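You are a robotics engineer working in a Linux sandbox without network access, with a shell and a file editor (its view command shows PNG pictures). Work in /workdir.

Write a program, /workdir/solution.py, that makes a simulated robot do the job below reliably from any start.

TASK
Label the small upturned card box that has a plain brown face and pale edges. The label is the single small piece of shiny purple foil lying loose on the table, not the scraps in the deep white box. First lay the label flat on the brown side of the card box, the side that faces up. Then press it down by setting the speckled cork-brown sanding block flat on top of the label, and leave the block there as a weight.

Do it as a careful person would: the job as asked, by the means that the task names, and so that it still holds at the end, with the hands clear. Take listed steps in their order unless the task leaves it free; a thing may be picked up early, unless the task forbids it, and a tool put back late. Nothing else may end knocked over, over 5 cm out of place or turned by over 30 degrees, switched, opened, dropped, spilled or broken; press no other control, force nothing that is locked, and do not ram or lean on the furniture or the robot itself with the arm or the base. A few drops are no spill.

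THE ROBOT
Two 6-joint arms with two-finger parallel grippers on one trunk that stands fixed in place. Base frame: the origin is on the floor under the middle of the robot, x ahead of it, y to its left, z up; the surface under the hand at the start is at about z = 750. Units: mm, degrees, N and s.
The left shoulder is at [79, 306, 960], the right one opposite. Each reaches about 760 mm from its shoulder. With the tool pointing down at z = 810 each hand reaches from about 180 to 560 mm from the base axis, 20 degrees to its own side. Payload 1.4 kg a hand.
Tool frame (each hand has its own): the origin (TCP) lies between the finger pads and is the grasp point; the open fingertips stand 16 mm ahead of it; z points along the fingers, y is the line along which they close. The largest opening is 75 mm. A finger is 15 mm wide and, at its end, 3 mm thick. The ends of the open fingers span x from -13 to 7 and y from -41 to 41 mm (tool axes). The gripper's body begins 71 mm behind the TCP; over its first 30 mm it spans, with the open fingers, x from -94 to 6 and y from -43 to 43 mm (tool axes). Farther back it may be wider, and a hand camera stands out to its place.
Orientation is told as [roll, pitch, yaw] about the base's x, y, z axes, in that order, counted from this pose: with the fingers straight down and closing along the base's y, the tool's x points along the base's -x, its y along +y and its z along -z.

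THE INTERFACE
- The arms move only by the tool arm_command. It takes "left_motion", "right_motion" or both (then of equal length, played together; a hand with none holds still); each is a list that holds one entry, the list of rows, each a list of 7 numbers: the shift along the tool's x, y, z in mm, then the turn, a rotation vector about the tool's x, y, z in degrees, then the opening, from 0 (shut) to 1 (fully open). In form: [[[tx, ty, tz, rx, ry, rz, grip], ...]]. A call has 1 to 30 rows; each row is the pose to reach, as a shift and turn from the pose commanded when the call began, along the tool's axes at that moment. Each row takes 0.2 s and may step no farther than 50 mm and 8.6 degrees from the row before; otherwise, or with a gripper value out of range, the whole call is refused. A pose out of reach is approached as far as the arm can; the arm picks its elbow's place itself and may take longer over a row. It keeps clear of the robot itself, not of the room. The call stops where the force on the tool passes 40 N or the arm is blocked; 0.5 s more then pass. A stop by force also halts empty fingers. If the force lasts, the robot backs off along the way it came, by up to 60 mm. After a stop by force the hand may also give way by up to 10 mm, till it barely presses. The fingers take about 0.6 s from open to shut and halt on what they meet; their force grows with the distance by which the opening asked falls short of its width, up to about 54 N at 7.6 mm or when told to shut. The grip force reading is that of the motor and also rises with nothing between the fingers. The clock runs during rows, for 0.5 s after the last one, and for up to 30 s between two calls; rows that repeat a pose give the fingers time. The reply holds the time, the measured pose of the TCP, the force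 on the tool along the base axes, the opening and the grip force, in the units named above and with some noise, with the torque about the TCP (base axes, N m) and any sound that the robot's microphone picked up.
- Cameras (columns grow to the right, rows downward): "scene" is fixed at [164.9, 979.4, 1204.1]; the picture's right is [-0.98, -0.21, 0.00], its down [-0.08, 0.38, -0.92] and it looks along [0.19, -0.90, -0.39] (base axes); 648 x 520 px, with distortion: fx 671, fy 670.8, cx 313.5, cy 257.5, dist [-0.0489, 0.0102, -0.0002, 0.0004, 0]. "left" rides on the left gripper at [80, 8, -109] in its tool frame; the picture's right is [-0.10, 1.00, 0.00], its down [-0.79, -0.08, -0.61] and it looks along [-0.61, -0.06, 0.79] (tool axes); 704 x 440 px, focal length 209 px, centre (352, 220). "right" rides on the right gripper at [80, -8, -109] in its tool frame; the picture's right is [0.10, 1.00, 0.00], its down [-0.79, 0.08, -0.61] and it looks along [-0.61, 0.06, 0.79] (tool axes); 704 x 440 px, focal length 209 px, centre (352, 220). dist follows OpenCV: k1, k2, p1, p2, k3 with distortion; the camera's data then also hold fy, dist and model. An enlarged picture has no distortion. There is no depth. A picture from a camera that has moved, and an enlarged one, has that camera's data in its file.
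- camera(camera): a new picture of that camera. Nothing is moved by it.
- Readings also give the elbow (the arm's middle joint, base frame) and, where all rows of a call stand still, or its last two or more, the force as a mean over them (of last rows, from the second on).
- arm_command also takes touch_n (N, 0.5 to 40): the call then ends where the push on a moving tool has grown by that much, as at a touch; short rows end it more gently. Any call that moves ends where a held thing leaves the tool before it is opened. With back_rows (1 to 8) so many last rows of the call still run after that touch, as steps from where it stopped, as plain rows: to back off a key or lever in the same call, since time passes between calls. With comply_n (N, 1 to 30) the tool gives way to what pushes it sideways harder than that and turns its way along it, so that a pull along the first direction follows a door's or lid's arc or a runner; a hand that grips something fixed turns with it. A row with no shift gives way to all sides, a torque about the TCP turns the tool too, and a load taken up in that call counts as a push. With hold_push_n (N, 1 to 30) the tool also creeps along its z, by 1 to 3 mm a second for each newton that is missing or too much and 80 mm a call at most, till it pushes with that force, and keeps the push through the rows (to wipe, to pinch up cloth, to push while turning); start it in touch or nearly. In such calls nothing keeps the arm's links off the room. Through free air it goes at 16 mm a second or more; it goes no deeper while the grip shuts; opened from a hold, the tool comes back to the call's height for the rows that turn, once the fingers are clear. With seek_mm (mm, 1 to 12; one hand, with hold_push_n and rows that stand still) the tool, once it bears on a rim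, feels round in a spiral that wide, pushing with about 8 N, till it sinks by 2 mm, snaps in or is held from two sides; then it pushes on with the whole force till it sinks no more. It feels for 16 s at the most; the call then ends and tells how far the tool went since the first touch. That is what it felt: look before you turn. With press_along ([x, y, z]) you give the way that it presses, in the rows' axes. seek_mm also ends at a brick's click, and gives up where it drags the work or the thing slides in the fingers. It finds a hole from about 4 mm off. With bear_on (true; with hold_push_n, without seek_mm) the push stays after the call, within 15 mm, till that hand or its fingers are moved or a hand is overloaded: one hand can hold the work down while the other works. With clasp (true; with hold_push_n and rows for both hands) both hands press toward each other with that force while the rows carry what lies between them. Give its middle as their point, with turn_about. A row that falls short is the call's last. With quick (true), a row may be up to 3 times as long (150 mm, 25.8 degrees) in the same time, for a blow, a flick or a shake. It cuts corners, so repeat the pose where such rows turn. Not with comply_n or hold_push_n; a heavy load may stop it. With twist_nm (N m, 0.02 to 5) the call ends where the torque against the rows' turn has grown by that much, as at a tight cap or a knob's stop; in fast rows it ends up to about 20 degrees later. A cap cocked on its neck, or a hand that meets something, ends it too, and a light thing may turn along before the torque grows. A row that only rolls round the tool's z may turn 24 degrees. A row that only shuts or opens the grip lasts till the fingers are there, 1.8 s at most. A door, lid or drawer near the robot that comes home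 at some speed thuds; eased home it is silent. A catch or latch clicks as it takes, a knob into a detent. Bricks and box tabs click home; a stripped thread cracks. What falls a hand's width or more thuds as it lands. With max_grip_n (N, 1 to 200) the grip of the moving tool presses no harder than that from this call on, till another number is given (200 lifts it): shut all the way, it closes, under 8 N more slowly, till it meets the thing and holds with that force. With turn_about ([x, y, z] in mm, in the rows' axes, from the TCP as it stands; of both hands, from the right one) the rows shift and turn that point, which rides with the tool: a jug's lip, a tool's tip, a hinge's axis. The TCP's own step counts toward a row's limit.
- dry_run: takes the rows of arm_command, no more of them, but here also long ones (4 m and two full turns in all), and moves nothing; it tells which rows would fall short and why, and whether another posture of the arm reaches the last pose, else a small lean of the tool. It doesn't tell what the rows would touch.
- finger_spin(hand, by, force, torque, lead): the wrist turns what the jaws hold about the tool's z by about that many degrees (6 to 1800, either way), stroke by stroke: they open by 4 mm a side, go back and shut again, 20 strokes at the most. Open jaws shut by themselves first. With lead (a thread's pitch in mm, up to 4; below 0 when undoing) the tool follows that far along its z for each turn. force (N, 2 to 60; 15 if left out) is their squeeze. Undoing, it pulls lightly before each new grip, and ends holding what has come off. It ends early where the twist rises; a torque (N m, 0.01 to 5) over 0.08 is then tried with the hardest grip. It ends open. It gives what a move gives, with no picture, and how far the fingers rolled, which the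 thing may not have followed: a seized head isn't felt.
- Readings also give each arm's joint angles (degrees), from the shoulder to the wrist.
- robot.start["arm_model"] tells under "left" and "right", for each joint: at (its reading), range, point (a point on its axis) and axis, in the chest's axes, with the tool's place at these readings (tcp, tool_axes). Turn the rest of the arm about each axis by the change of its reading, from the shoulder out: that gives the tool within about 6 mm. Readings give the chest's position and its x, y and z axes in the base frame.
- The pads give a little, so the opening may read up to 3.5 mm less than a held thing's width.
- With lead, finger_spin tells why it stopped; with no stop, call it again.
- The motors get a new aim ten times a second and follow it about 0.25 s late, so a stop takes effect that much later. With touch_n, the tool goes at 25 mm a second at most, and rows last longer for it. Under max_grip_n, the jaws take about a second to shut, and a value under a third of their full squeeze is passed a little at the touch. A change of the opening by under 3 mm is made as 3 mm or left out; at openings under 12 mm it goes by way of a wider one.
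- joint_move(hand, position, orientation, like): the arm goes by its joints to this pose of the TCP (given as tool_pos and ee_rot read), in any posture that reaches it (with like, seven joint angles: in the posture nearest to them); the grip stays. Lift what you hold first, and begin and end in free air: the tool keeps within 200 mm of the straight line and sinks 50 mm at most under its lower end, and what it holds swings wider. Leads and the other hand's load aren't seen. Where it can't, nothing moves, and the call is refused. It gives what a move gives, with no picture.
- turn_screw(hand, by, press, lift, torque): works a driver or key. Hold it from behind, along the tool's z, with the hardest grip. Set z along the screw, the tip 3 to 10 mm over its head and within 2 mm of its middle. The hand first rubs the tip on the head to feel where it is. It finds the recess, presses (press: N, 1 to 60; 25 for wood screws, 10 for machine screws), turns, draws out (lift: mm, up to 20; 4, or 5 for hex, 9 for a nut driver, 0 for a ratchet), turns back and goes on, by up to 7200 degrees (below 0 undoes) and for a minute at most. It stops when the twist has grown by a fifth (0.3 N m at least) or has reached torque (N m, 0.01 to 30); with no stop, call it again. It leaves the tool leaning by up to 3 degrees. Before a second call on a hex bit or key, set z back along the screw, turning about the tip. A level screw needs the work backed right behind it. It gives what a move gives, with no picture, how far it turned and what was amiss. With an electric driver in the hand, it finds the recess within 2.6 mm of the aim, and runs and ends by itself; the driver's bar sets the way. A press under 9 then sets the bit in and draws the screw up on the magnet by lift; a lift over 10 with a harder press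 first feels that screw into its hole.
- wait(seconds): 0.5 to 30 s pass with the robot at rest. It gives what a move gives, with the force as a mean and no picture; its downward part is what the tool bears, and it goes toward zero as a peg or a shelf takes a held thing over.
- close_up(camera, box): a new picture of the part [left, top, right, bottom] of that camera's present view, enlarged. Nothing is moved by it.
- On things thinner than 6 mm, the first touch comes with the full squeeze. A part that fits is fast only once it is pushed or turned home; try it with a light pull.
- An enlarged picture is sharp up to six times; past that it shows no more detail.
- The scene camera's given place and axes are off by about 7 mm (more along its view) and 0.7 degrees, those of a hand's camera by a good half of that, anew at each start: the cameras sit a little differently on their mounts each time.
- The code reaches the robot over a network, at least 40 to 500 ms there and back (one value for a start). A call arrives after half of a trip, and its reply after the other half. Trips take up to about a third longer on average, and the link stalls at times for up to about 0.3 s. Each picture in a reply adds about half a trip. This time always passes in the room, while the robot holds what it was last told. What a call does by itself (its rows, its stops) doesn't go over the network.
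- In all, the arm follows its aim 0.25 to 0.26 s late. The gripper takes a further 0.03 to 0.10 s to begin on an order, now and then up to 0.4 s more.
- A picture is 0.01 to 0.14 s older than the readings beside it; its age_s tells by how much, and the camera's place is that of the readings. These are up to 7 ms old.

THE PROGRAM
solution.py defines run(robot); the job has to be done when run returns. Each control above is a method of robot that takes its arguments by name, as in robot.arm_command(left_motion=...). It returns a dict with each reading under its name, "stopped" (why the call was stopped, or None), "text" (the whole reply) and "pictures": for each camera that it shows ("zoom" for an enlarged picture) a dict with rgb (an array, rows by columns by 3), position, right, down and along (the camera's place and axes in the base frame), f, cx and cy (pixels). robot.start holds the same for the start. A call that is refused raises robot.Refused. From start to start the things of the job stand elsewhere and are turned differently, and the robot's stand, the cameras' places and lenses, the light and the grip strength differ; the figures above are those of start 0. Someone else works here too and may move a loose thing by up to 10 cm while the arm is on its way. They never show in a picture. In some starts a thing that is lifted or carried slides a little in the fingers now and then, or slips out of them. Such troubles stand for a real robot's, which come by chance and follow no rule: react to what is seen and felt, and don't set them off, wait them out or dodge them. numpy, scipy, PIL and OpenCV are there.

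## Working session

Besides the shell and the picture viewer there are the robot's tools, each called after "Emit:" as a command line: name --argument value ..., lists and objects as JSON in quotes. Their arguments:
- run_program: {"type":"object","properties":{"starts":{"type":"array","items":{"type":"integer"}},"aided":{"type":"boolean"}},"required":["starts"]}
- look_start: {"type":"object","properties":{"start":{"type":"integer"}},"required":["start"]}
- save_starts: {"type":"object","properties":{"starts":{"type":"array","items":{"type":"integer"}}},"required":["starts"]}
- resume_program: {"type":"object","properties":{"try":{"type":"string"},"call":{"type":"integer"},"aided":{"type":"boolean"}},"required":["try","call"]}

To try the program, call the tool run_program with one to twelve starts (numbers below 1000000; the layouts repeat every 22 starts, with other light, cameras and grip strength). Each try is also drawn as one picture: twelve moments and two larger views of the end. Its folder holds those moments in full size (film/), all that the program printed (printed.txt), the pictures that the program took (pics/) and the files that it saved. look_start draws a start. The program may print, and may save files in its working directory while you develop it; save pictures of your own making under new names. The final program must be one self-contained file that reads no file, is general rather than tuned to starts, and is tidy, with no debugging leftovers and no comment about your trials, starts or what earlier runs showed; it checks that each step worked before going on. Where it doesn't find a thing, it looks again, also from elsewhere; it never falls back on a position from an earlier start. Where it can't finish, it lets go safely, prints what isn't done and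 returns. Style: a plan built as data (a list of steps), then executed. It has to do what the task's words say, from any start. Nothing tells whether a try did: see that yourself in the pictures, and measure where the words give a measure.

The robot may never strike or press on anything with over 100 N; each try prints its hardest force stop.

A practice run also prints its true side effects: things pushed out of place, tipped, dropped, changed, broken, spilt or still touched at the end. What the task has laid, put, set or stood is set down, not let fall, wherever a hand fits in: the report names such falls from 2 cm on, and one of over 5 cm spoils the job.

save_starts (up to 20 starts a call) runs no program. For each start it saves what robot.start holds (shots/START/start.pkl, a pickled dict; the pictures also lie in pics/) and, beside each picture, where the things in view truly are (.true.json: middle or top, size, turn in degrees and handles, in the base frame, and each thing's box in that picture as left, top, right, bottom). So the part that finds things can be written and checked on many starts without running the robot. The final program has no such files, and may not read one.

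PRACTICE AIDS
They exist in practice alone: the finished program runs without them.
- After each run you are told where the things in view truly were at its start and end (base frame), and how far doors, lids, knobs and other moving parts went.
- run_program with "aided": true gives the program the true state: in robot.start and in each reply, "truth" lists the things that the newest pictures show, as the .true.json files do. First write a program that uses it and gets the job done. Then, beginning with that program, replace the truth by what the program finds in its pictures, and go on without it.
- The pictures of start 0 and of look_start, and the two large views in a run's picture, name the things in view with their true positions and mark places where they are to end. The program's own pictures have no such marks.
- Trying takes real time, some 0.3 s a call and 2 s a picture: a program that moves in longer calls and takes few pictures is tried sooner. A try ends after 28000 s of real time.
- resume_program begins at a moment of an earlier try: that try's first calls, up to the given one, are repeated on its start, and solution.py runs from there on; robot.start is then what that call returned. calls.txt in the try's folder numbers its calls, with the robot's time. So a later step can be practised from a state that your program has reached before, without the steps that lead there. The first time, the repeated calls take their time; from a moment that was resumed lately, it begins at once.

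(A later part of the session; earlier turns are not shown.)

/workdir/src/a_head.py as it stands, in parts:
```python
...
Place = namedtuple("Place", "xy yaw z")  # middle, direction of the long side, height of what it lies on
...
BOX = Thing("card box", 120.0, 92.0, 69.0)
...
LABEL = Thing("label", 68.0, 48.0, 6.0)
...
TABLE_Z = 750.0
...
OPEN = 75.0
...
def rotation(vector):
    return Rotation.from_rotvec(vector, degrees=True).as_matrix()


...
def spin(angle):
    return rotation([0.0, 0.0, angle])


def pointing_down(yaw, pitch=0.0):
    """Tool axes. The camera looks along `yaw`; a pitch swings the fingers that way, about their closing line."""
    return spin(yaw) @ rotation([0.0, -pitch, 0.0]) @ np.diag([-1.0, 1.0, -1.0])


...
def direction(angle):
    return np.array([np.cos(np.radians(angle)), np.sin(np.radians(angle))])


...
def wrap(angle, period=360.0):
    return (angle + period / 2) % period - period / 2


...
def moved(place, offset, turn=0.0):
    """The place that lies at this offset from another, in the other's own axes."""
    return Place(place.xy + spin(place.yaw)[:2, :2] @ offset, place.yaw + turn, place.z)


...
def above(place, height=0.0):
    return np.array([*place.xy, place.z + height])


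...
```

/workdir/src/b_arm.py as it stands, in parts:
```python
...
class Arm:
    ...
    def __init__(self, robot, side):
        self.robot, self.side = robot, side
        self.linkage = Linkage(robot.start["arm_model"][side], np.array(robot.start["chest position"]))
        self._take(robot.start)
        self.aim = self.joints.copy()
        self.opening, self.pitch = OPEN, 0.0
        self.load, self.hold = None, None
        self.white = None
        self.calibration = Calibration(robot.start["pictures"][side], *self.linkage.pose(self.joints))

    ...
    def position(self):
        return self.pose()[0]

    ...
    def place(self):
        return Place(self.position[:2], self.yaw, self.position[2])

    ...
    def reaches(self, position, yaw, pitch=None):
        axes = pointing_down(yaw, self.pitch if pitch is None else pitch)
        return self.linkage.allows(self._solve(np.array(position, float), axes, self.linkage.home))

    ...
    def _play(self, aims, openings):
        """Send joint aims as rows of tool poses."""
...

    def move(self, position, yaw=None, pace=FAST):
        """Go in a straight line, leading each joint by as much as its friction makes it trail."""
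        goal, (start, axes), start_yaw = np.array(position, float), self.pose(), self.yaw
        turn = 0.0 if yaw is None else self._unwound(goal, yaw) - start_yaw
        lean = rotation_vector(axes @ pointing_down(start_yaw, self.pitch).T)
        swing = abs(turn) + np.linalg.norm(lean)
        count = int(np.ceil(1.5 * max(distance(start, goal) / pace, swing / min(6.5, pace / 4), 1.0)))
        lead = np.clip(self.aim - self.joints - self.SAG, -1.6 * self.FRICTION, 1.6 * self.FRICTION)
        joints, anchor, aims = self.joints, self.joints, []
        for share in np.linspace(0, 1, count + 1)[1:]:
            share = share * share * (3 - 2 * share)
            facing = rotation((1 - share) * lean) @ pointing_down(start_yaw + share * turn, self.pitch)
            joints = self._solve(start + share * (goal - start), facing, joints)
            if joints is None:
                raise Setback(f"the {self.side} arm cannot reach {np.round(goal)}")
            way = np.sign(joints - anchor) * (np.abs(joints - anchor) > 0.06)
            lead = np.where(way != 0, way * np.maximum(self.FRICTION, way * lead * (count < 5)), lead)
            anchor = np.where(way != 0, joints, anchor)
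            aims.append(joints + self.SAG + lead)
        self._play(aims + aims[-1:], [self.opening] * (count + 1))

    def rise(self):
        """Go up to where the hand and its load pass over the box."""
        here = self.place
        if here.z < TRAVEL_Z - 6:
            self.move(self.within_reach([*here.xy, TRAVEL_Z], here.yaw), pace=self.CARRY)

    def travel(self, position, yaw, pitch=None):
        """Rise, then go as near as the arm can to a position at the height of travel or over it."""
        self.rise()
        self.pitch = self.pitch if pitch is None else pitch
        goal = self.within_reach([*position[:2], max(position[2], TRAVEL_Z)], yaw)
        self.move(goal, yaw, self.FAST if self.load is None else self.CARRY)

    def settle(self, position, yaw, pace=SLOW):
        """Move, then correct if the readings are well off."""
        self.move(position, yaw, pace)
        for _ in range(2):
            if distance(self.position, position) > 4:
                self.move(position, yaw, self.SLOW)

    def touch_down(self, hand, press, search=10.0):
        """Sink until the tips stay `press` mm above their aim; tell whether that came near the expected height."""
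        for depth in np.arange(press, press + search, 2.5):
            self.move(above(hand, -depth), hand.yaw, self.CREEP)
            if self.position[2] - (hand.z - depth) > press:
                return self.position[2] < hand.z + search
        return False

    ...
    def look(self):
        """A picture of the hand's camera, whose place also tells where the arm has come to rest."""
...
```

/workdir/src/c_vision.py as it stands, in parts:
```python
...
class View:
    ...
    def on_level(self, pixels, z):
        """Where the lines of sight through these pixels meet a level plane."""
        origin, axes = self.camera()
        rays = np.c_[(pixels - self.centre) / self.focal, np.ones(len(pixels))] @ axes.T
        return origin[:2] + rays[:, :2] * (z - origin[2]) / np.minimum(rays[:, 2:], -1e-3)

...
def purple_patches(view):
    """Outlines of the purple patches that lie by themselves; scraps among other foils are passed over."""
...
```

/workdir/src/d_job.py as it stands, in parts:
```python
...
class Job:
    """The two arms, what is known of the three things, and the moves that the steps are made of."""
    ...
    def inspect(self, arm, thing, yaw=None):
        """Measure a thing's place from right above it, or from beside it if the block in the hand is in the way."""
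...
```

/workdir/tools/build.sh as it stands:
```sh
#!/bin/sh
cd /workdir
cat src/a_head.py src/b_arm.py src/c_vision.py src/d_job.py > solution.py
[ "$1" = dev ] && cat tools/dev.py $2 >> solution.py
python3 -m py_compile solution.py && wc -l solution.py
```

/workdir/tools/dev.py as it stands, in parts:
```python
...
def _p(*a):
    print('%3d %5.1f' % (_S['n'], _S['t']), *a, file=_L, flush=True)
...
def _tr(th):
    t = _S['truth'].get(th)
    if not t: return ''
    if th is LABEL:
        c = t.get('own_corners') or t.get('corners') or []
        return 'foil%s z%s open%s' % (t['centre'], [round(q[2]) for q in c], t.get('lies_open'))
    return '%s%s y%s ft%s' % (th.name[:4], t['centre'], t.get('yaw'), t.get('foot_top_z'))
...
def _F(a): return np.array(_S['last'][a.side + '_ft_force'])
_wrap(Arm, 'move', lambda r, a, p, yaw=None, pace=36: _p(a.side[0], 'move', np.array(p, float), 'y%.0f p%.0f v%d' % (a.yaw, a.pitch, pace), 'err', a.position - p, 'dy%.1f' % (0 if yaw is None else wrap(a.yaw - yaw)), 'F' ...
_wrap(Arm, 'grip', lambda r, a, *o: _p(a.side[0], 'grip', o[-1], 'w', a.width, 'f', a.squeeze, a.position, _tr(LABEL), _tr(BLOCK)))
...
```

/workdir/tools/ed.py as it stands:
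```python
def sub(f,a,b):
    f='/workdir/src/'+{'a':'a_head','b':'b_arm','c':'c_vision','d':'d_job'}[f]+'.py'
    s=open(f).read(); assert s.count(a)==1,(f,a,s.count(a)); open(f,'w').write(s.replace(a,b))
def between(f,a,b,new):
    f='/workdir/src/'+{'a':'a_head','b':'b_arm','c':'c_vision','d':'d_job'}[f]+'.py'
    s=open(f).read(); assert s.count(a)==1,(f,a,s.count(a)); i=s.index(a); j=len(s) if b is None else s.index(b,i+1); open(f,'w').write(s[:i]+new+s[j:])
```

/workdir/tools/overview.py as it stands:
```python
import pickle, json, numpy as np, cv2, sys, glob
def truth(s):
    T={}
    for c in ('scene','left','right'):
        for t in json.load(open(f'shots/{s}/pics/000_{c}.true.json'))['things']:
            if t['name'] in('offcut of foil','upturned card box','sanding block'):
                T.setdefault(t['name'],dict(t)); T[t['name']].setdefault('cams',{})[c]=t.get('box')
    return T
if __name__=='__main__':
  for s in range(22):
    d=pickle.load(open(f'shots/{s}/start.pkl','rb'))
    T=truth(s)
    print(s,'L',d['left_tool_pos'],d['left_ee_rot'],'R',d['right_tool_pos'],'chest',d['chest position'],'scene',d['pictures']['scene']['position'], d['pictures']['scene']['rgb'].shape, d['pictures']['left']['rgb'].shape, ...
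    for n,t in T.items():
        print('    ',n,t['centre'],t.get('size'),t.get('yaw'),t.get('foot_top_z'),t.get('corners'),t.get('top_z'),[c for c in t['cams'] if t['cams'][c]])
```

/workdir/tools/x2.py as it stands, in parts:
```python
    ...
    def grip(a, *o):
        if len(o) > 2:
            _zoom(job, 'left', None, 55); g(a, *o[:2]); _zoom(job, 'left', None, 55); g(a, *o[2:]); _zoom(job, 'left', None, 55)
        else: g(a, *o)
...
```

View /workdir/view/m.png

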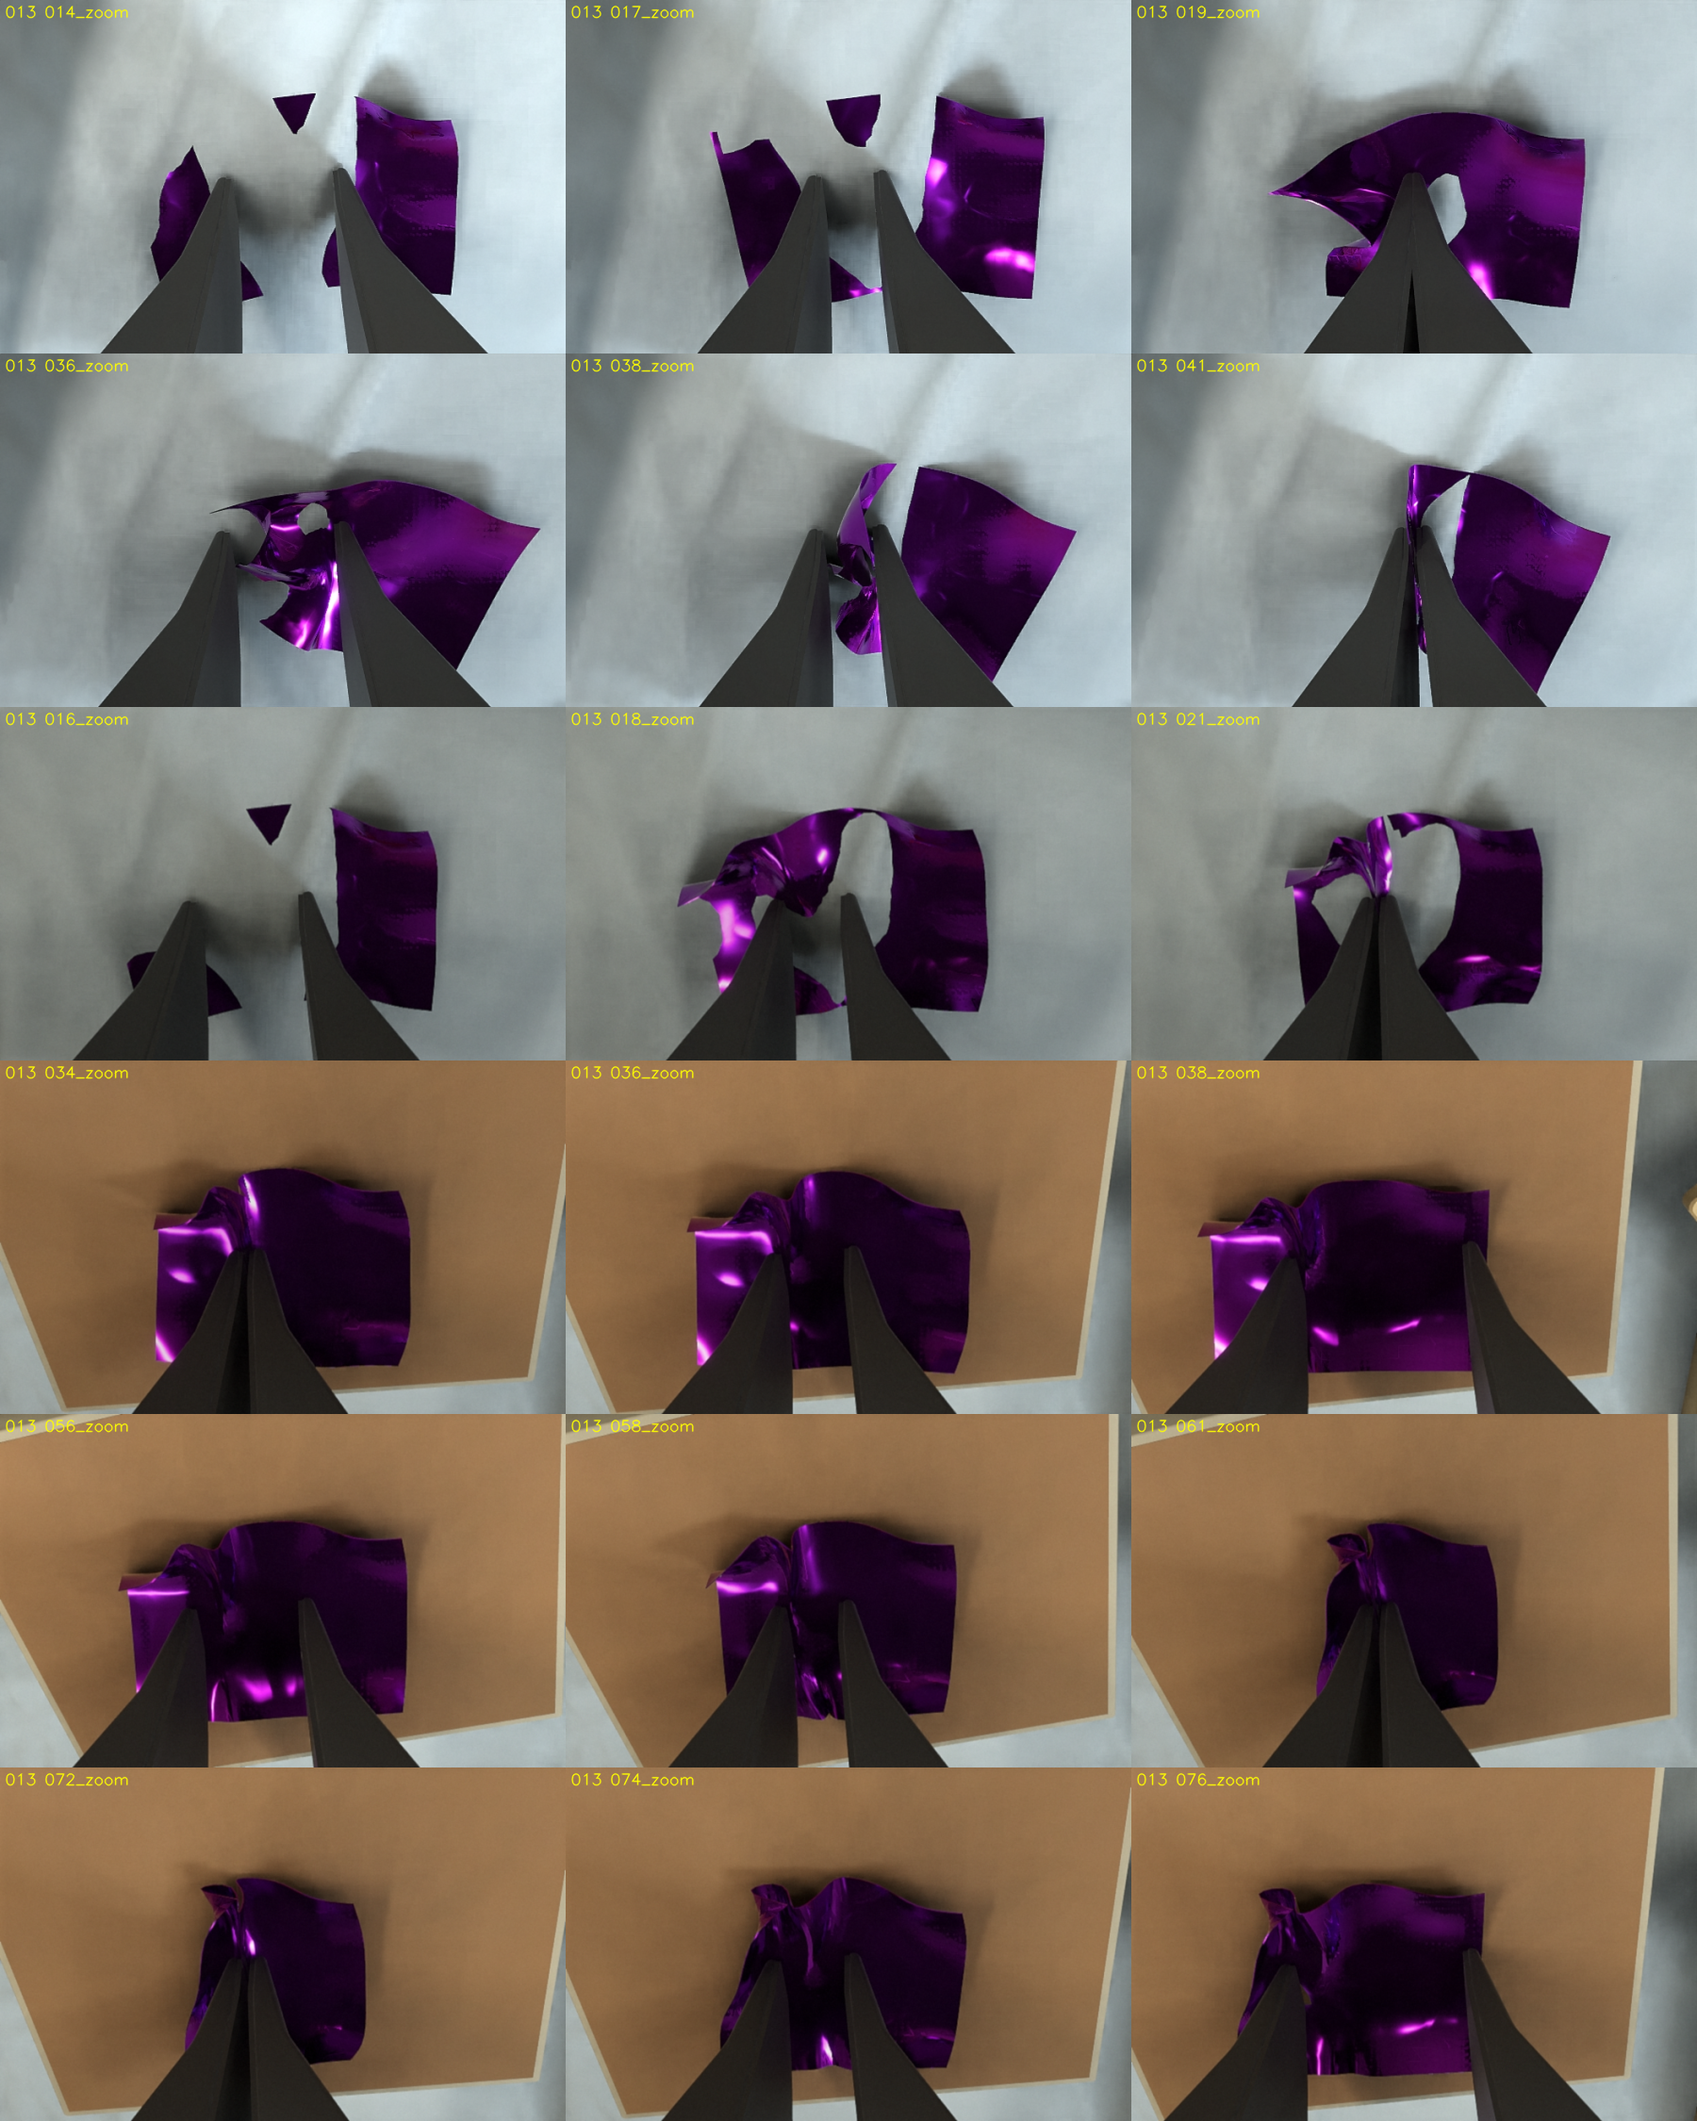

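```bash
cd /workdir; ls tools; python3 - <<'E'
import pickle,json
for r in ('013_start12','013_start14','013_start7'):
    d=pickle.load(open(f'runs/{r}/dev.pkl','rb'))
    print(r)
    for i,o in enumerate(d['log'][:18]):
        for t in o.get('truth') or []:
            if t['name']=='offcut of foil' and t['centre'][2]<900:
                if i==0 and r=='013_start12': print(json.dumps(t))
                print(i,o.get('call',[''])[0],o.get('left_grip_width'),t['centre'],t.get('own_corners'),t.get('top_z'),t.get('lies_open'))
                break
E
```

```text
ba.py
ba2.py
base.py
build.sh
dev.py
e1.py
e2.py
e3.py
e4.py
e5.py
ed.py
kin.py
kin_inc.py
maps.py
mont.py
offline.py
overview.py
pin.sh
pinch.py
pnp.py
proj.py
reach.py
sheet.py
tipcal.py
tips.py
x1.py
x2.py
xh.py
013_start12
{"name": "offcut of foil", "centre": [275.0, 55.0, 754.0], "corners": [[317.0, 50.0, 756.0], [292.0, 91.0, 760.0], [233.0, 61.0, 761.0], [256.0, 19.0, 754.0]], "top_z": 761.0, "own_corners": [[233.0, 61.0, 761.0], [256.0, 19.0, 754.0], [317.0, 50.0, 756.0], [292.0, 91.0, 760.0]], "lies_open": 1.0}
0  75.1 [275.0, 55.0, 754.0] [[233.0, 61.0, 761.0], [256.0, 19.0, 754.0], [317.0, 50.0, 756.0], [292.0, 91.0, 760.0]] 761.0 1.0
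1 arm_command 75.1 [275.0, 55.0, 754.0] [[233.0, 61.0, 761.0], [256.0, 19.0, 754.0], [317.0, 50.0, 756.0], [292.0, 91.0, 760.0]] 761.0 1.0
2 arm_command 75.1 [275.0, 55.0, 754.0] [[233.0, 61.0, 761.0], [256.0, 19.0, 754.0], [317.0, 50.0, 756.0], [292.0, 91.0, 760.0]] 761.0 1.0
3 arm_command 75.1 [275.0, 55.0, 754.0] [[233.0, 61.0, 761.0], [256.0, 19.0, 754.0], [317.0, 50.0, 756.0], [292.0, 91.0, 760.0]] 761.0 1.0
4 camera None [275.0, 55.0, 754.0] [[233.0, 61.0, 761.0], [256.0, 19.0, 754.0], [317.0, 50.0, 756.0], [292.0, 91.0, 760.0]] 761.0 1.0
5 arm_command 75.1 [275.0, 55.0, 754.0] [[233.0, 61.0, 761.0], [256.0, 19.0, 754.0], [317.0, 50.0, 756.0], [292.0, 91.0, 760.0]] 761.0 1.0
6 camera None [275.0, 55.0, 754.0] [[233.0, 61.0, 761.0], [256.0, 19.0, 754.0], [317.0, 50.0, 756.0], [292.0, 91.0, 760.0]] 761.0 1.0
7 arm_command 75.1 [275.0, 55.0, 754.0] [[233.0, 61.0, 761.0], [256.0, 19.0, 754.0], [317.0, 50.0, 756.0], [292.0, 91.0, 760.0]] 761.0 1.0
8 arm_command 75.1 [275.0, 55.0, 754.0] [[233.0, 61.0, 761.0], [256.0, 19.0, 754.0], [317.0, 50.0, 756.0], [292.0, 91.0, 760.0]] 761.0 1.0
9 camera None [275.0, 55.0, 754.0] [[233.0, 61.0, 761.0], [256.0, 19.0, 754.0], [317.0, 50.0, 756.0], [292.0, 91.0, 760.0]] 761.0 1.0
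10 arm_command 21.6 [275.0, 55.0, 754.0] [[233.0, 61.0, 761.0], [256.0, 19.0, 754.0], [317.0, 50.0, 756.0], [292.0, 91.0, 760.0]] 761.0 1.0
11 arm_command 21.8 [275.0, 55.0, 753.0] [[233.0, 60.0, 752.0], [258.0, 19.0, 760.0], [317.0, 50.0, 758.0], [291.0, 90.0, 765.0]] 765.0 1.0
12 close_up None [275.0, 55.0, 753.0] [[233.0, 60.0, 752.0], [258.0, 19.0, 760.0], [317.0, 50.0, 758.0], [291.0, 90.0, 765.0]] 765.0 1.0
13 arm_command 11.2 [277.0, 56.0, 753.0] [[236.0, 61.0, 751.0], [261.0, 23.0, 763.0], [317.0, 51.0, 761.0], [294.0, 91.0, 762.0]] 763.0 1.0
14 close_up None [277.0, 56.0, 753.0] [[236.0, 61.0, 751.0], [261.0, 23.0, 763.0], [317.0, 51.0, 761.0], [294.0, 91.0, 762.0]] 763.0 1.0
15 arm_command 0.0 [278.0, 55.0, 756.0] [[242.0, 49.0, 760.0], [261.0, 32.0, 764.0], [314.0, 47.0, 760.0], [292.0, 87.0, 767.0]] 767.0 0.82
16 close_up None [278.0, 55.0, 756.0] [[242.0, 49.0, 760.0], [261.0, 32.0, 764.0], [314.0, 47.0, 760.0], [292.0, 87.0, 767.0]] 767.0 0.82
17 arm_command 0.0 [276.0, 58.0, 756.0] [[243.0, 49.0, 766.0], [263.0, 34.0, 769.0], [313.0, 56.0, 762.0], [285.0, 94.0, 761.0]] 769.0 0.82
013_start14
0  75.0 [375.0, 155.0, 754.0] [[333.0, 161.0, 761.0], [356.0, 119.0, 754.0], [417.0, 150.0, 756.0], [392.0, 191.0, 760.0]] 761.0 1.0
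1 arm_command 75.0 [375.0, 155.0, 754.0] [[333.0, 161.0, 761.0], [356.0, 119.0, 754.0], [417.0, 150.0, 756.0], [392.0, 191.0, 760.0]] 761.0 1.0
2 arm_command 75.0 [375.0, 155.0, 754.0] [[333.0, 161.0, 761.0], [356.0, 119.0, 754.0], [417.0, 150.0, 756.0], [392.0, 191.0, 760.0]] 761.0 1.0
3 arm_command 75.0 [375.0, 155.0, 754.0] [[333.0, 161.0, 761.0], [356.0, 119.0, 754.0], [417.0, 150.0, 756.0], [392.0, 191.0, 760.0]] 761.0 1.0
4 camera None [375.0, 155.0, 754.0] [[333.0, 161.0, 761.0], [356.0, 119.0, 754.0], [417.0, 150.0, 756.0], [392.0, 191.0, 760.0]] 761.0 1.0
5 arm_command 75.0 [375.0, 155.0, 754.0] [[333.0, 161.0, 761.0], [356.0, 119.0, 754.0], [417.0, 150.0, 756.0], [392.0, 191.0, 760.0]] 761.0 1.0
6 camera None [375.0, 155.0, 754.0] [[333.0, 161.0, 761.0], [356.0, 119.0, 754.0], [417.0, 150.0, 756.0], [392.0, 191.0, 760.0]] 761.0 1.0
7 arm_command 75.0 [375.0, 155.0, 754.0] [[333.0, 161.0, 761.0], [356.0, 119.0, 754.0], [417.0, 150.0, 756.0], [392.0, 191.0, 760.0]] 761.0 1.0
8 arm_command 75.0 [375.0, 155.0, 754.0] [[333.0, 161.0, 761.0], [356.0, 119.0, 754.0], [417.0, 150.0, 756.0], [392.0, 191.0, 760.0]] 761.0 1.0
9 camera None [375.0, 155.0, 754.0] [[333.0, 161.0, 761.0], [356.0, 119.0, 754.0], [417.0, 150.0, 756.0], [392.0, 191.0, 760.0]] 761.0 1.0
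10 arm_command 21.7 [375.0, 155.0, 754.0] [[333.0, 161.0, 761.0], [356.0, 119.0, 754.0], [417.0, 150.0, 756.0], [392.0, 191.0, 760.0]] 761.0 1.0
11 arm_command 21.7 [375.0, 155.0, 752.0] [[332.0, 161.0, 752.0], [357.0, 120.0, 760.0], [416.0, 150.0, 759.0], [391.0, 190.0, 764.0]] 764.0 1.0
12 close_up None [375.0, 155.0, 752.0] [[332.0, 161.0, 752.0], [357.0, 120.0, 760.0], [416.0, 150.0, 759.0], [391.0, 190.0, 764.0]] 764.0 1.0
13 arm_command 12.1 [376.0, 156.0, 754.0] [[343.0, 153.0, 763.0], [362.0, 123.0, 759.0], [409.0, 154.0, 767.0], [388.0, 190.0, 764.0]] 767.0 0.85
14 close_up None [376.0, 156.0, 754.0] [[343.0, 153.0, 763.0], [362.0, 123.0, 759.0], [409.0, 154.0, 767.0], [388.0, 190.0, 764.0]] 767.0 0.85
15 arm_command 1.4 [376.0, 157.0, 754.0] [[349.0, 160.0, 763.0], [364.0, 127.0, 760.0], [402.0, 157.0, 770.0], [387.0, 189.0, 762.0]] 770.0 0.7
16 close_up None [376.0, 157.0, 754.0] [[349.0, 160.0, 763.0], [364.0, 127.0, 760.0], [402.0, 157.0, 770.0], [387.0, 189.0, 762.0]] 770.0 0.7
17 arm_command 1.3 [376.0, 157.0, 771.0] [[349.0, 163.0, 782.0], [359.0, 129.0, 779.0], [409.0, 155.0, 779.0], [390.0, 190.0, 772.0]] 782.0 0.75
013_start7
0  74.9 [325.0, 205.0, 754.0] [[283.0, 211.0, 761.0], [306.0, 169.0, 754.0], [367.0, 200.0, 756.0], [342.0, 241.0, 760.0]] 761.0 1.0
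1 arm_command 74.9 [325.0, 205.0, 754.0] [[283.0, 211.0, 761.0], [306.0, 169.0, 754.0], [367.0, 200.0, 756.0], [342.0, 241.0, 760.0]] 761.0 1.0
2 arm_command 74.9 [325.0, 205.0, 754.0] [[283.0, 211.0, 761.0], [306.0, 169.0, 754.0], [367.0, 200.0, 756.0], [342.0, 241.0, 760.0]] 761.0 1.0
3 arm_command 74.9 [325.0, 205.0, 754.0] [[283.0, 211.0, 761.0], [306.0, 169.0, 754.0], [367.0, 200.0, 756.0], [342.0, 241.0, 760.0]] 761.0 1.0
4 camera None [325.0, 205.0, 754.0] [[283.0, 211.0, 761.0], [306.0, 169.0, 754.0], [367.0, 200.0, 756.0], [342.0, 241.0, 760.0]] 761.0 1.0
5 arm_command 74.9 [325.0, 205.0, 754.0] [[283.0, 211.0, 761.0], [306.0, 169.0, 754.0], [367.0, 200.0, 756.0], [342.0, 241.0, 760.0]] 761.0 1.0
6 camera None [325.0, 205.0, 754.0] [[283.0, 211.0, 761.0], [306.0, 169.0, 754.0], [367.0, 200.0, 756.0], [342.0, 241.0, 760.0]] 761.0 1.0
7 arm_command 74.9 [325.0, 205.0, 754.0] [[283.0, 211.0, 761.0], [306.0, 169.0, 754.0], [367.0, 200.0, 756.0], [342.0, 241.0, 760.0]] 761.0 1.0
8 arm_command 74.9 [325.0, 205.0, 754.0] [[283.0, 211.0, 761.0], [306.0, 169.0, 754.0], [367.0, 200.0, 756.0], [342.0, 241.0, 760.0]] 761.0 1.0
9 camera None [325.0, 205.0, 754.0] [[283.0, 211.0, 761.0], [306.0, 169.0, 754.0], [367.0, 200.0, 756.0], [342.0, 241.0, 760.0]] 761.0 1.0
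10 arm_command 22.0 [325.0, 205.0, 754.0] [[283.0, 211.0, 761.0], [306.0, 169.0, 754.0], [367.0, 200.0, 756.0], [342.0, 241.0, 760.0]] 761.0 1.0
11 arm_command 22.0 [325.0, 206.0, 752.0] [[283.0, 210.0, 752.0], [308.0, 170.0, 760.0], [366.0, 201.0, 759.0], [341.0, 241.0, 763.0]] 763.0 1.0
12 close_up None [325.0, 206.0, 752.0] [[283.0, 210.0, 752.0], [308.0, 170.0, 760.0], [366.0, 201.0, 759.0], [341.0, 241.0, 763.0]] 763.0 1.0
13 arm_command 11.2 [325.0, 206.0, 753.0] [[287.0, 210.0, 757.0], [311.0, 173.0, 761.0], [354.0, 211.0, 765.0], [343.0, 238.0, 762.0]] 765.0 0.93
14 close_up None [325.0, 206.0, 753.0] [[287.0, 210.0, 757.0], [311.0, 173.0, 761.0], [354.0, 211.0, 765.0], [343.0, 238.0, 762.0]] 765.0 0.93
15 arm_command 1.4 [325.0, 203.0, 757.0] [[307.0, 213.0, 770.0], [314.0, 177.0, 761.0], [349.0, 193.0, 770.0], [340.0, 225.0, 775.0]] 775.0 0.64
16 close_up None [325.0, 203.0, 757.0] [[307.0, 213.0, 770.0], [314.0, 177.0, 761.0], [349.0, 193.0, 770.0], [340.0, 225.0, 775.0]] 775.0 0.64
17 arm_command 1.4 [323.0, 204.0, 774.0] [[304.0, 216.0, 788.0], [308.0, 179.0, 778.0], [347.0, 191.0, 786.0], [344.0, 224.0, 789.0]] 789.0 0.68
```

```bash
cd /workdir; cat runs/013_start12/printed.txt | head; cat runs/011_start0/printed.txt; ls runs/011_start0; python3 - <<'E'
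import pickle,json
d=pickle.load(open('runs/013_start12/dev.pkl','rb'))
print(d['log'][11]['text'][:1500])
print([t['name'] for t in d['log'][0]['truth']])
E
```

```text
Done: the label lies on the box, under the sanding block.
calls.txt
dev.pkl
dev.txt
film
film.png
pics
printed.txt
solution.py
t: 17.9
left_tool_pos: [270.1, 56.8, 767.5]
left_ee_rot: [-0.9, 1.9, -61.6]
left_ft_force: [-2.3, 2.3, 11.2]
left_moment: [-0.11, -0.04, 0.02]
left_grip_width: 21.8
left_grasp_force: 0.7
left_joint angles: [50.4, 37.5, 0.0, 106.5, 38.1, 89.5, -11.2]
left_elbow: [174.9, 161.1, 1169.0]
right_tool_pos: [260.7, -331.6, 989.8]
right_ee_rot: [1.3, 1.3, -0.1]
right_ft_force: [-0.9, 0.9, -1.1]
right_moment: [-0.09, 0.01, -0.03]
right_grip_width: 75.1
right_grasp_force: 0.0
right_joint angles: [-8.2, -4.2, 0.0, 106.7, 79.0, 88.9, -8.0]
right_elbow: [61.1, -300.1, 1223.0]
left joints allow a turn about the tool's z of: [110.0, -130.0]
chest position: [0.0, 0.0, 960.1]
chest axes: [[1.0, 0.0, 0.0001], [0.0, 1.0, 0.0], [-0.0001, 0.0, 1.0]]
['offcut of foil', 'upturned card box', 'sanding block', 'swivel lid', 'wooden pot', 'wooden box', 'wooden pot', 'wrapped parcel', 'wooden box', 'wrapped parcel', 'free end of the tape', 'wrapped parcel', 'swivel lid', 'swivel lid', 'wooden box', 'wrapped parcel']
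```

```bash
cd /workdir; cat tools/offline.py | head -40; ls runs/013_start7/film; python3 - <<'E'
import pickle,json,numpy as np
np.set_printoptions(precision=1,suppress=True,linewidth=200)
d=pickle.load(open('shots/0/start.pkl','rb'))
print(d['arm_model']['left'])
for s in range(22):
    T={}
    for c in ('scene','left','right'):
        for t in (lambda j: j if isinstance(j,list) else j.get('things',j))(json.load(open(f'shots/{s}/pics/000_{c}.true.json'))):
            if t['name'] in('offcut of foil','upturned card box','sanding block') and t['centre'][2]<850: T[t['name']]=t
    l,b,k=[T.get(n) for n in('offcut of foil','upturned card box','sanding block')]
    print(s,l and l['centre'][:2],'box rel',b and l and np.subtract(b['centre'],l['centre'])[:2],b and b['yaw'],'block rel',k and l and np.subtract(k['centre'],l['centre'])[:2],k and k['yaw'])
E
```

```text
import sys,pickle,time,glob,json
sys.path.insert(0,'tools')
exec(''.join(open(f'src/{n}.py').read() for n in('a_head','b_arm','c_vision')))
from overview import truth
np.set_printoptions(precision=1,suppress=True,linewidth=200,sign=' ')
class Fake:
    def __init__(s,start): s.start=start
def err(pl,t,off=0):
    if pl is None: return '        none        '
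    d=pl.xy-t['centre'][:2]
    return '%6.1f %6.1f %6.1f'%(*d,wrap(pl.yaw-t.get('yaw',28)-off,180))
if __name__=='__main__':
  starts=[int(a) for a in sys.argv[1:]] or range(22); M=[]
  for s in starts:
    d=pickle.load(open(f'shots/{s}/start.pkl','rb')); T=truth(s)
    for h in('left','right'):
        t=time.time(); A=Arm(Fake(d),h); v=View(A,d['pictures'][h]); c=A.calibration
        b=find_solid(v,BOX); k=find_solid(v,BLOCK); l=find_label(v,TABLE_Z)
        M+=c.mount_shifts
        print('%3d'%s,h[0],'box',err(b,T['upturned card box'],90),'| blk',err(k,T['sanding block']),'| lab',err(l and l.place,T['offcut of foil']),('%3d %3d %d'%(l.length,l.width,l.whole) if l else ' '*9),'bias',c.bias,'m',c.mount_shifts[0] if c.mount_shifts else None,'%.1fs'%(time.time()-t))
  print(np.mean(M,0),np.std(M,0),len(M))
00_0s.png
01_14s.png
02_21s.png
03_36s.png
04_42s.png
05_53s.png
06_63s.png
07_80s.png
08_85s.png
09_104s.png
10_110s.png
11_116s.png
{'at': [-17.07, 3.51, 0.0, 103.3, 73.1, 89.65, -16.9], 'range': [[-148.0, 173.0], [-88.0, 118.0], [0.0, 0.0], [2.0, 175.0], [-88.0, 88.0], [2.0, 178.0], [-118.0, 118.0]], 'point': [[60.0, 300.0, -40.9], [79.1, 305.8, 0.0], [79.1, 305.8, 0.0], [94.6, 310.6, 263.5], [335.4, 384.5, 250.1], [373.2, 396.2, 176.1], [335.6, 384.4, 140.8]], 'axis': [[0.0, 0.0, -1.0], [-0.2935, 0.956, 0.0], [0.0, 0.0, 0.0], [-0.2935, 0.956, 0.0], [-0.2935, 0.956, 0.0], [0.956, 0.2935, 0.0016], [-0.0034, 0.0054, 1.0]], 'slides': [False, False, False, False, False, False, False], 'tcp': [292.0, 383.6, 9.6], 'tool_axes': [[-1.0, -0.0029, -0.0033], [-0.0029, 1.0, -0.0054], [0.0034, -0.0054, -1.0]]}
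0 [325.0, 205.0] box rel [100. 242.] -60.0 block rel [ -41. -165.] -77.0
1 [325.0, -45.0] box rel [ 11. 211.] 174.0 block rel [  70. -123.] 115.0
2 [375.0, 155.0] box rel [ 58. 176.] 101.0 block rel [  75. -196.] -135.0
3 [425.0, 105.0] box rel [ 18. 259.] 34.0 block rel [  49. -198.] -74.0
4 [325.0, 5.0] box rel [ 38. 233.] 142.0 block rel [-49. -92.] -80.0
5 [275.0, 5.0] box rel [-14. 237.] -111.0 block rel [ 91. -87.] 2.0
6 [375.0, 55.0] box rel [-44. 138.] -100.0 block rel [ -19. -186.] -11.0
7 [325.0, 205.0] box rel [-24.  91.] -75.0 block rel [ 108. -144.] -20.0
8 [425.0, 205.0] box rel [ 12. 127.] -3.0 block rel [   7. -101.] 85.0
9 [325.0, 205.0] box rel [ 31. 160.] 0.0 block rel [ 115. -108.] 10.0
10 [325.0, 205.0] box rel [ 62. 140.] -107.0 block rel [  18. -123.] 80.0
11 [375.0, 55.0] box rel [-52. 218.] -3.0 block rel [  41. -153.] -73.0
12 [275.0, 55.0] box rel [-11. 152.] 153.0 block rel [ 125. -141.] 89.0
13 [275.0, 55.0] box rel [-16. 198.] -83.0 block rel [  50. -138.] 34.0
14 [375.0, 155.0] box rel [-40. 109.] 93.0 block rel [ -26. -163.] -86.0
15 [375.0, 155.0] box rel [ 48. 232.] -43.0 block rel [  72. -184.] 63.0
16 [375.0, 55.0] box rel [ 41. 220.] -45.0 block rel [  82. -198.] 174.0
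17 [275.0, 55.0] box rel [ 53. 246.] -58.0 block rel [   1. -187.] -101.0
18 [325.0, 205.0] box rel [ 54. 239.] -35.0 block rel [  57. -141.] 40.0
19 [375.0, 155.0] box rel [ 26. 269.] 161.0 block rel [ -48. -180.] 159.0
20 [325.0, 305.0] box rel [-19. 191.] 125.0 block rel [  27. -140.] -14.0
21 [375.0, 155.0] box rel [ 54. 264.] 81.0 block rel [  71. -144.] 165.0
```

View /workdir/runs/013_start7/film/02_21s.png

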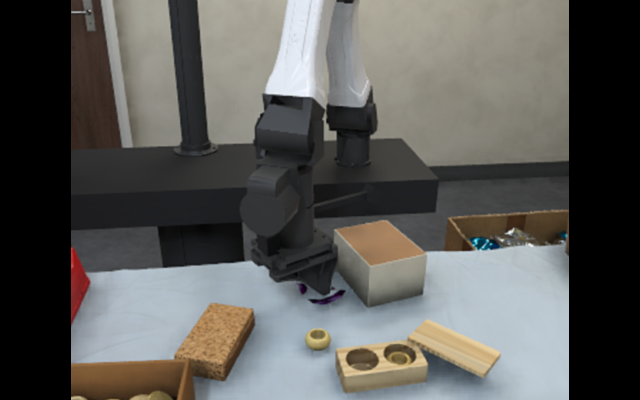

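View /workdir/start0/pics/000_scene.png

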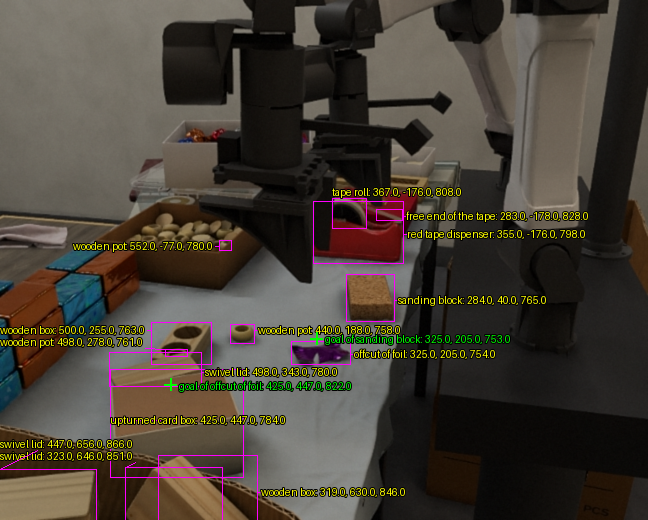

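```bash
cd /workdir; cp -r src src_v1; PYTHONPATH=tools python3 - <<'E'
from ed import *
sub('a','''def pointing_down(yaw, pitch=0.0):
    """Tool axes. The camera looks along `yaw`; a pitch swings the fingers that way, about their closing line."""
    return spin(yaw) @ rotation([0.0, -pitch, 0.0]) @ np.diag([-1.0, 1.0, -1.0])''',
'''def pointing_down(yaw, pitch=0.0, roll=0.0):
    """Tool axes. The camera looks along `yaw`; a pitch swings the fingers that way, a roll to the left of it."""
    return spin(yaw) @ rotation([roll, 0.0, 0.0]) @ rotation([0.0, -pitch, 0.0]) @ np.diag([-1.0, 1.0, -1.0])''')
sub('b','self.opening, self.pitch = OPEN, 0.0','self.opening, self.pitch, self.roll = OPEN, 0.0, 0.0')
sub('b','pointing_down(yaw, self.pitch if pitch is None else pitch)','pointing_down(yaw, self.pitch if pitch is None else pitch, self.roll)')
sub('b','pointing_down(start_yaw, self.pitch).T','pointing_down(start_yaw, self.pitch, self.roll).T')
sub('b','pointing_down(start_yaw + share * turn, self.pitch)','pointing_down(start_yaw + share * turn, self.pitch, self.roll)')
sub('b','def move(self, position, yaw=None, pace=FAST):','def move(self, position, yaw=None, pace=FAST, opening=None):')
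sub('b','''        self._play(aims + aims[-1:], [self.opening] * (count + 1))''','''        openings = np.linspace(self.opening, self.opening if opening is None else opening, count + 1)
        self._play(aims + aims[-1:], [*openings[1:], openings[-1]])''')
E
sed -i 's/lambda r, a, p, yaw=None, pace=36:/lambda r, a, p, yaw=None, pace=36, opening=None:/' tools/dev.py
cat > tools/x3.py <<'E'
ROLL=30.0; W=21.0
def _zoom(job, cam, p, half):
    r = job.left.robot
    if cam == 'scene':
        c = r.start['pictures'][cam]; d = np.array(p) - c['position']; z = d @ c['along']
        u = c['cx'] + c['f'] * d @ c['right'] / z; v = c['cy'] + c['f'] * d @ c['down'] / z
    else: u, v = 352, 195
    r.close_up(camera=cam, box=[int(u - half * 1.5), int(v - half), int(u + half * 1.5), int(v + half)])
def _snap(job, tag):
    _zoom(job, 'left', None, 60)
    _p('SNAP', tag, _tr(LABEL), _S['truth'][LABEL].get('own_corners'))
def _corner(view, a, near):
    best = None
    for px in purple_patches(view):
        pts = view.on_level(px, TABLE_Z + 7)
        if np.linalg.norm(pts - near, axis=1).min() < 30:
            i = np.argmin(pts @ direction(a)); p7 = pts[i]; p0 = view.on_level(px[i:i+1], TABLE_Z)[0]
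            return p7 + direction(a) * ((p0 - p7) @ direction(a))
def _run(robot):
    job = Job(robot); arm = job.left; job.inspect(arm, BOX); place = job.inspect(arm, LABEL)
    a = wrap(place.yaw, 180) - 38; yaw = a - 90
    c = moved(place._replace(yaw=wrap(place.yaw, 180)), (-34.0, 24.0)).xy
    ax = pointing_down(yaw, 0, ROLL); y, z = ax[:, 1], ax[:, 2]
    def mid(L, w): return np.array([*L, TABLE_Z + 3 * y[2]]) + y * w / 2 + 3 * ax[:, 0] * 0
    arm.roll = ROLL; arm.travel(mid(c, W) - 40 * z, yaw); arm.grip(W)
    for back in (35, 18):
        arm.settle(mid(c, W) - 4 * y - back * z, yaw, arm.CARRY)
        c = _corner(arm.look(), a, c); _p('corner', c, _S['truth'][LABEL]['own_corners'][0])
    goal = mid(c - 4 * direction(a), W)
    arm.move(goal - [0, 0, 3], yaw, arm.CREEP)
    ok = arm.touch_down(Place(goal[:2], yaw, goal[2]), 3.0); _p('touch', ok)
    dz = arm.position[2] - goal[2]
    _snap(job, 'down')
    arm.move(mid(c + 2 * direction(a), W) + [0, 0, dz - 1], yaw, 2.0); _snap(job, 'in')
    arm.move(mid(c + 2 * direction(a), 10) + [0, 0, dz - 1], yaw, 2.0, 10.0); _snap(job, 'half')
    arm.move(mid(c + 2 * direction(a), 0) + [0, 0, dz - 1], yaw, 2.0, 0.0); arm.grip(0.0); _snap(job, 'shut')
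    arm.move(above(arm.place, 20.0), pace=arm.CREEP); arm.rise(); _snap(job, 'up'); _zoom(job, 'scene', arm.position, 45)
    box = job.places[BOX]; L = box.xy - 32 * direction(a)
    top = mid(L, 0) + [0, 0, BOX.height]
    arm.load = LABEL
    arm.travel(top, yaw); arm.settle(top + [0, 0, 15], yaw); _snap(job, 'over')
    arm.touch_down(Place(top[:2], yaw, top[2]), 3.0); _snap(job, 'set')
    p = arm.position
    arm.move(p + y * 7, yaw, 2.0, 14.0); arm.load = None; _snap(job, 'open')
    arm.move(arm.position - 12 * np.r_[direction(a), 0] - 8 * z, yaw, 4.0); arm.rise(); _snap(job, 'away'); _zoom(job, 'scene', top, 45)
E
tools/build.sh dev tools/x3.py
```

```text
1132 solution.py
```

Emit:
run_program --starts '[12]' --aided true

```text
start 12: the program ran to its end; ended at 24 s after 14 calls; force stops 0; side effects: none; picture: runs/014_start12/film.png
truly, at the start (base frame, mm): offcut of foil middle [275.0, 55.0, 754.0], its own corners [[233.0, 61.0, 761.0], [256.0, 19.0, 754.0], [317.0, 50.0, 756.0], [292.0, 91.0, 760.0]], 100% lying open; upturned card box middle [264.0, 207.0, 784.0], turned 153.0 degrees; sanding block middle [400.0, -86.0, 765.0], turned 89.0 degrees; swivel lid middle [447.0, 193.0, 780.0], turned to 128.7 degrees (shut 0.0, open 135.0); wooden pot middle [448.0, 128.0, 761.0], turned -80.0 degrees; wooden box middle [450.0, 105.0, 763.0], turned -86.0 degrees; wooden pot middle [390.0, 38.0, 758.0], turned -50.0 degrees; wrapped parcel middle [635.0, 177.0, 834.0], turned -89.0 degrees; wooden box middle [269.0, 480.0, 846.0], turned 159.0 degrees; wrapped parcel middle [632.0, 176.0, 801.0], turned -90.0 degrees; free end of the tape middle [233.0, -328.0, 828.0], slid to 0.0 (shut 0.0, open 45.0); wrapped parcel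 middle [635.0, 281.0, 834.0], turned -89.0 degrees; swivel lid middle [273.0, 496.0, 851.0], turned to -0.0 degrees (shut 0.0, open 135.0); swivel lid middle [397.0, 506.0, 866.0], turned to -0.0 degrees (shut 0.0, open 135.0); wooden box middle [397.0, 506.0, 849.0], turned -157.0 degrees; wrapped parcel middle [633.0, 281.0, 801.0], turned -89.0 degrees
truly, at the end (base frame, mm): offcut of foil middle [275.0, 55.0, 754.0], its own corners [[233.0, 61.0, 761.0], [256.0, 19.0, 754.0], [317.0, 50.0, 756.0], [292.0, 91.0, 760.0]], 100% lying open; upturned card box middle [264.0, 207.0, 784.0], turned 153.0 degrees; sanding block middle [400.0, -86.0, 765.0], turned 89.0 degrees; free end of the tape middle [233.0, -328.0, 828.0], slid to 0.0 (shut 0.0, open 45.0); wooden pot middle [390.0, 38.0, 758.0], turned -50.0 degrees; tape roll middle [317.0, -326.0, 808.0], turned to 0.0 degrees (shut 0.0, open 360.0); ball of spoilt foil middle [449.0, -406.0, 910.0], turned 98.0 degrees; red tape dispenser middle [305.0, -326.0, 798.0], turned -89.0 degrees; small patterned box middle [282.0, -397.0, 758.0], turned -92.0 degrees; wooden box middle [450.0, 105.0, 763.0], turned -86.0 degrees; offcut of foil middle [461.0, -466.0, 933.0], its own corners [[422.0, -427.0, 920.0], [449.0, -521.0, 932.0], [502.0, -505.0, 946.0], [476.0, -413.0, 927.0]], 100% lying open; wooden pot middle [448.0, 128.0, 761.0], turned -80.0 degrees; swivel lid middle [447.0, 193.0, 780.0], turned to 128.7 degrees (shut 0.0, open 135.0); red gift box lid middle [286.0, -516.0, 783.0], turned -93.0 degrees; ball of spoilt foil middle [466.0, -543.0, 910.0], turned 67.0 degrees; wooden pot middle [500.0, -316.0, 779.0], turned -75.0 degrees
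truly, parts that move: swivel lid turns from 0 (shut) to 135 (open) degrees: 128.7 at the start, 128.7 to 128.7 on the way, 128.7 at the end; free end of the tape slides from 0 (shut) to 45 (open) mm: 0 at the start, 0 to 0 on the way, 0 at the end; swivel lid turns from 0 (shut) to 135 (open) degrees: -0 at the start, -0 to -0 on the way, -0 at the end; swivel lid turns from 0 (shut) to 135 (open) degrees: -0 at the start, -0 to -0 on the way, -0 at the end; tape roll turns from 0 (shut) to 360 (open) degrees: 0 at the start, 0 to 0 on the way, 0 at the end; swivel lid turns from 0 (shut) to 135 (open) degrees: 128.7 at the start, 128.7 to 128.7 on the way, 128.7 at the end
Traceback (most recent call last):
  File "solution.py", line 1083, in run
    try: _run(_Robot(robot))
         ~~~~^^^^^^^^^^^^^^^
  File "solution.py", line 1114, in _run
    arm.settle(mid(c, W) - 4 * y - back * z, yaw, arm.CARRY)
    ~~~~~~~~~~^^^^^^^^^^^^^^^^^^^^^^^^^^^^^^^^^^^^^^^^^^^^^^
  File "solution.py", line 357, in settle
    self.move(position, yaw, self.SLOW)
    ~~~~~~~~~^^^^^^^^^^^^^^^^^^^^^^^^^^
  File "solution.py", line 1045, in g
    r = f(*a, **k); after(r, *a, **k); return r
  File "solution.py", line 337, in move
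    self._play(aims + aims[-1:], [*openings[1:], openings[-1]])
    ~~~~~~~~~~^^^^^^^^^^^^^^^^^^^^^^^^^^^^^^^^^^^^^^^^^^^^^^^^^
  File "solution.py", line 310, in _play
    reply = self.robot.arm_command(**{f"{self.side}_motion": [rows]})
  File "solution.py", line 1039, in f
    o = getattr(s.r, n)(**k); _S['n'] += 1; _S['t'] = o.get('t', _S['t']); _truth(o); _S['last'] = o
Refused: row 1 steps farther than a row can; nothing moved
```

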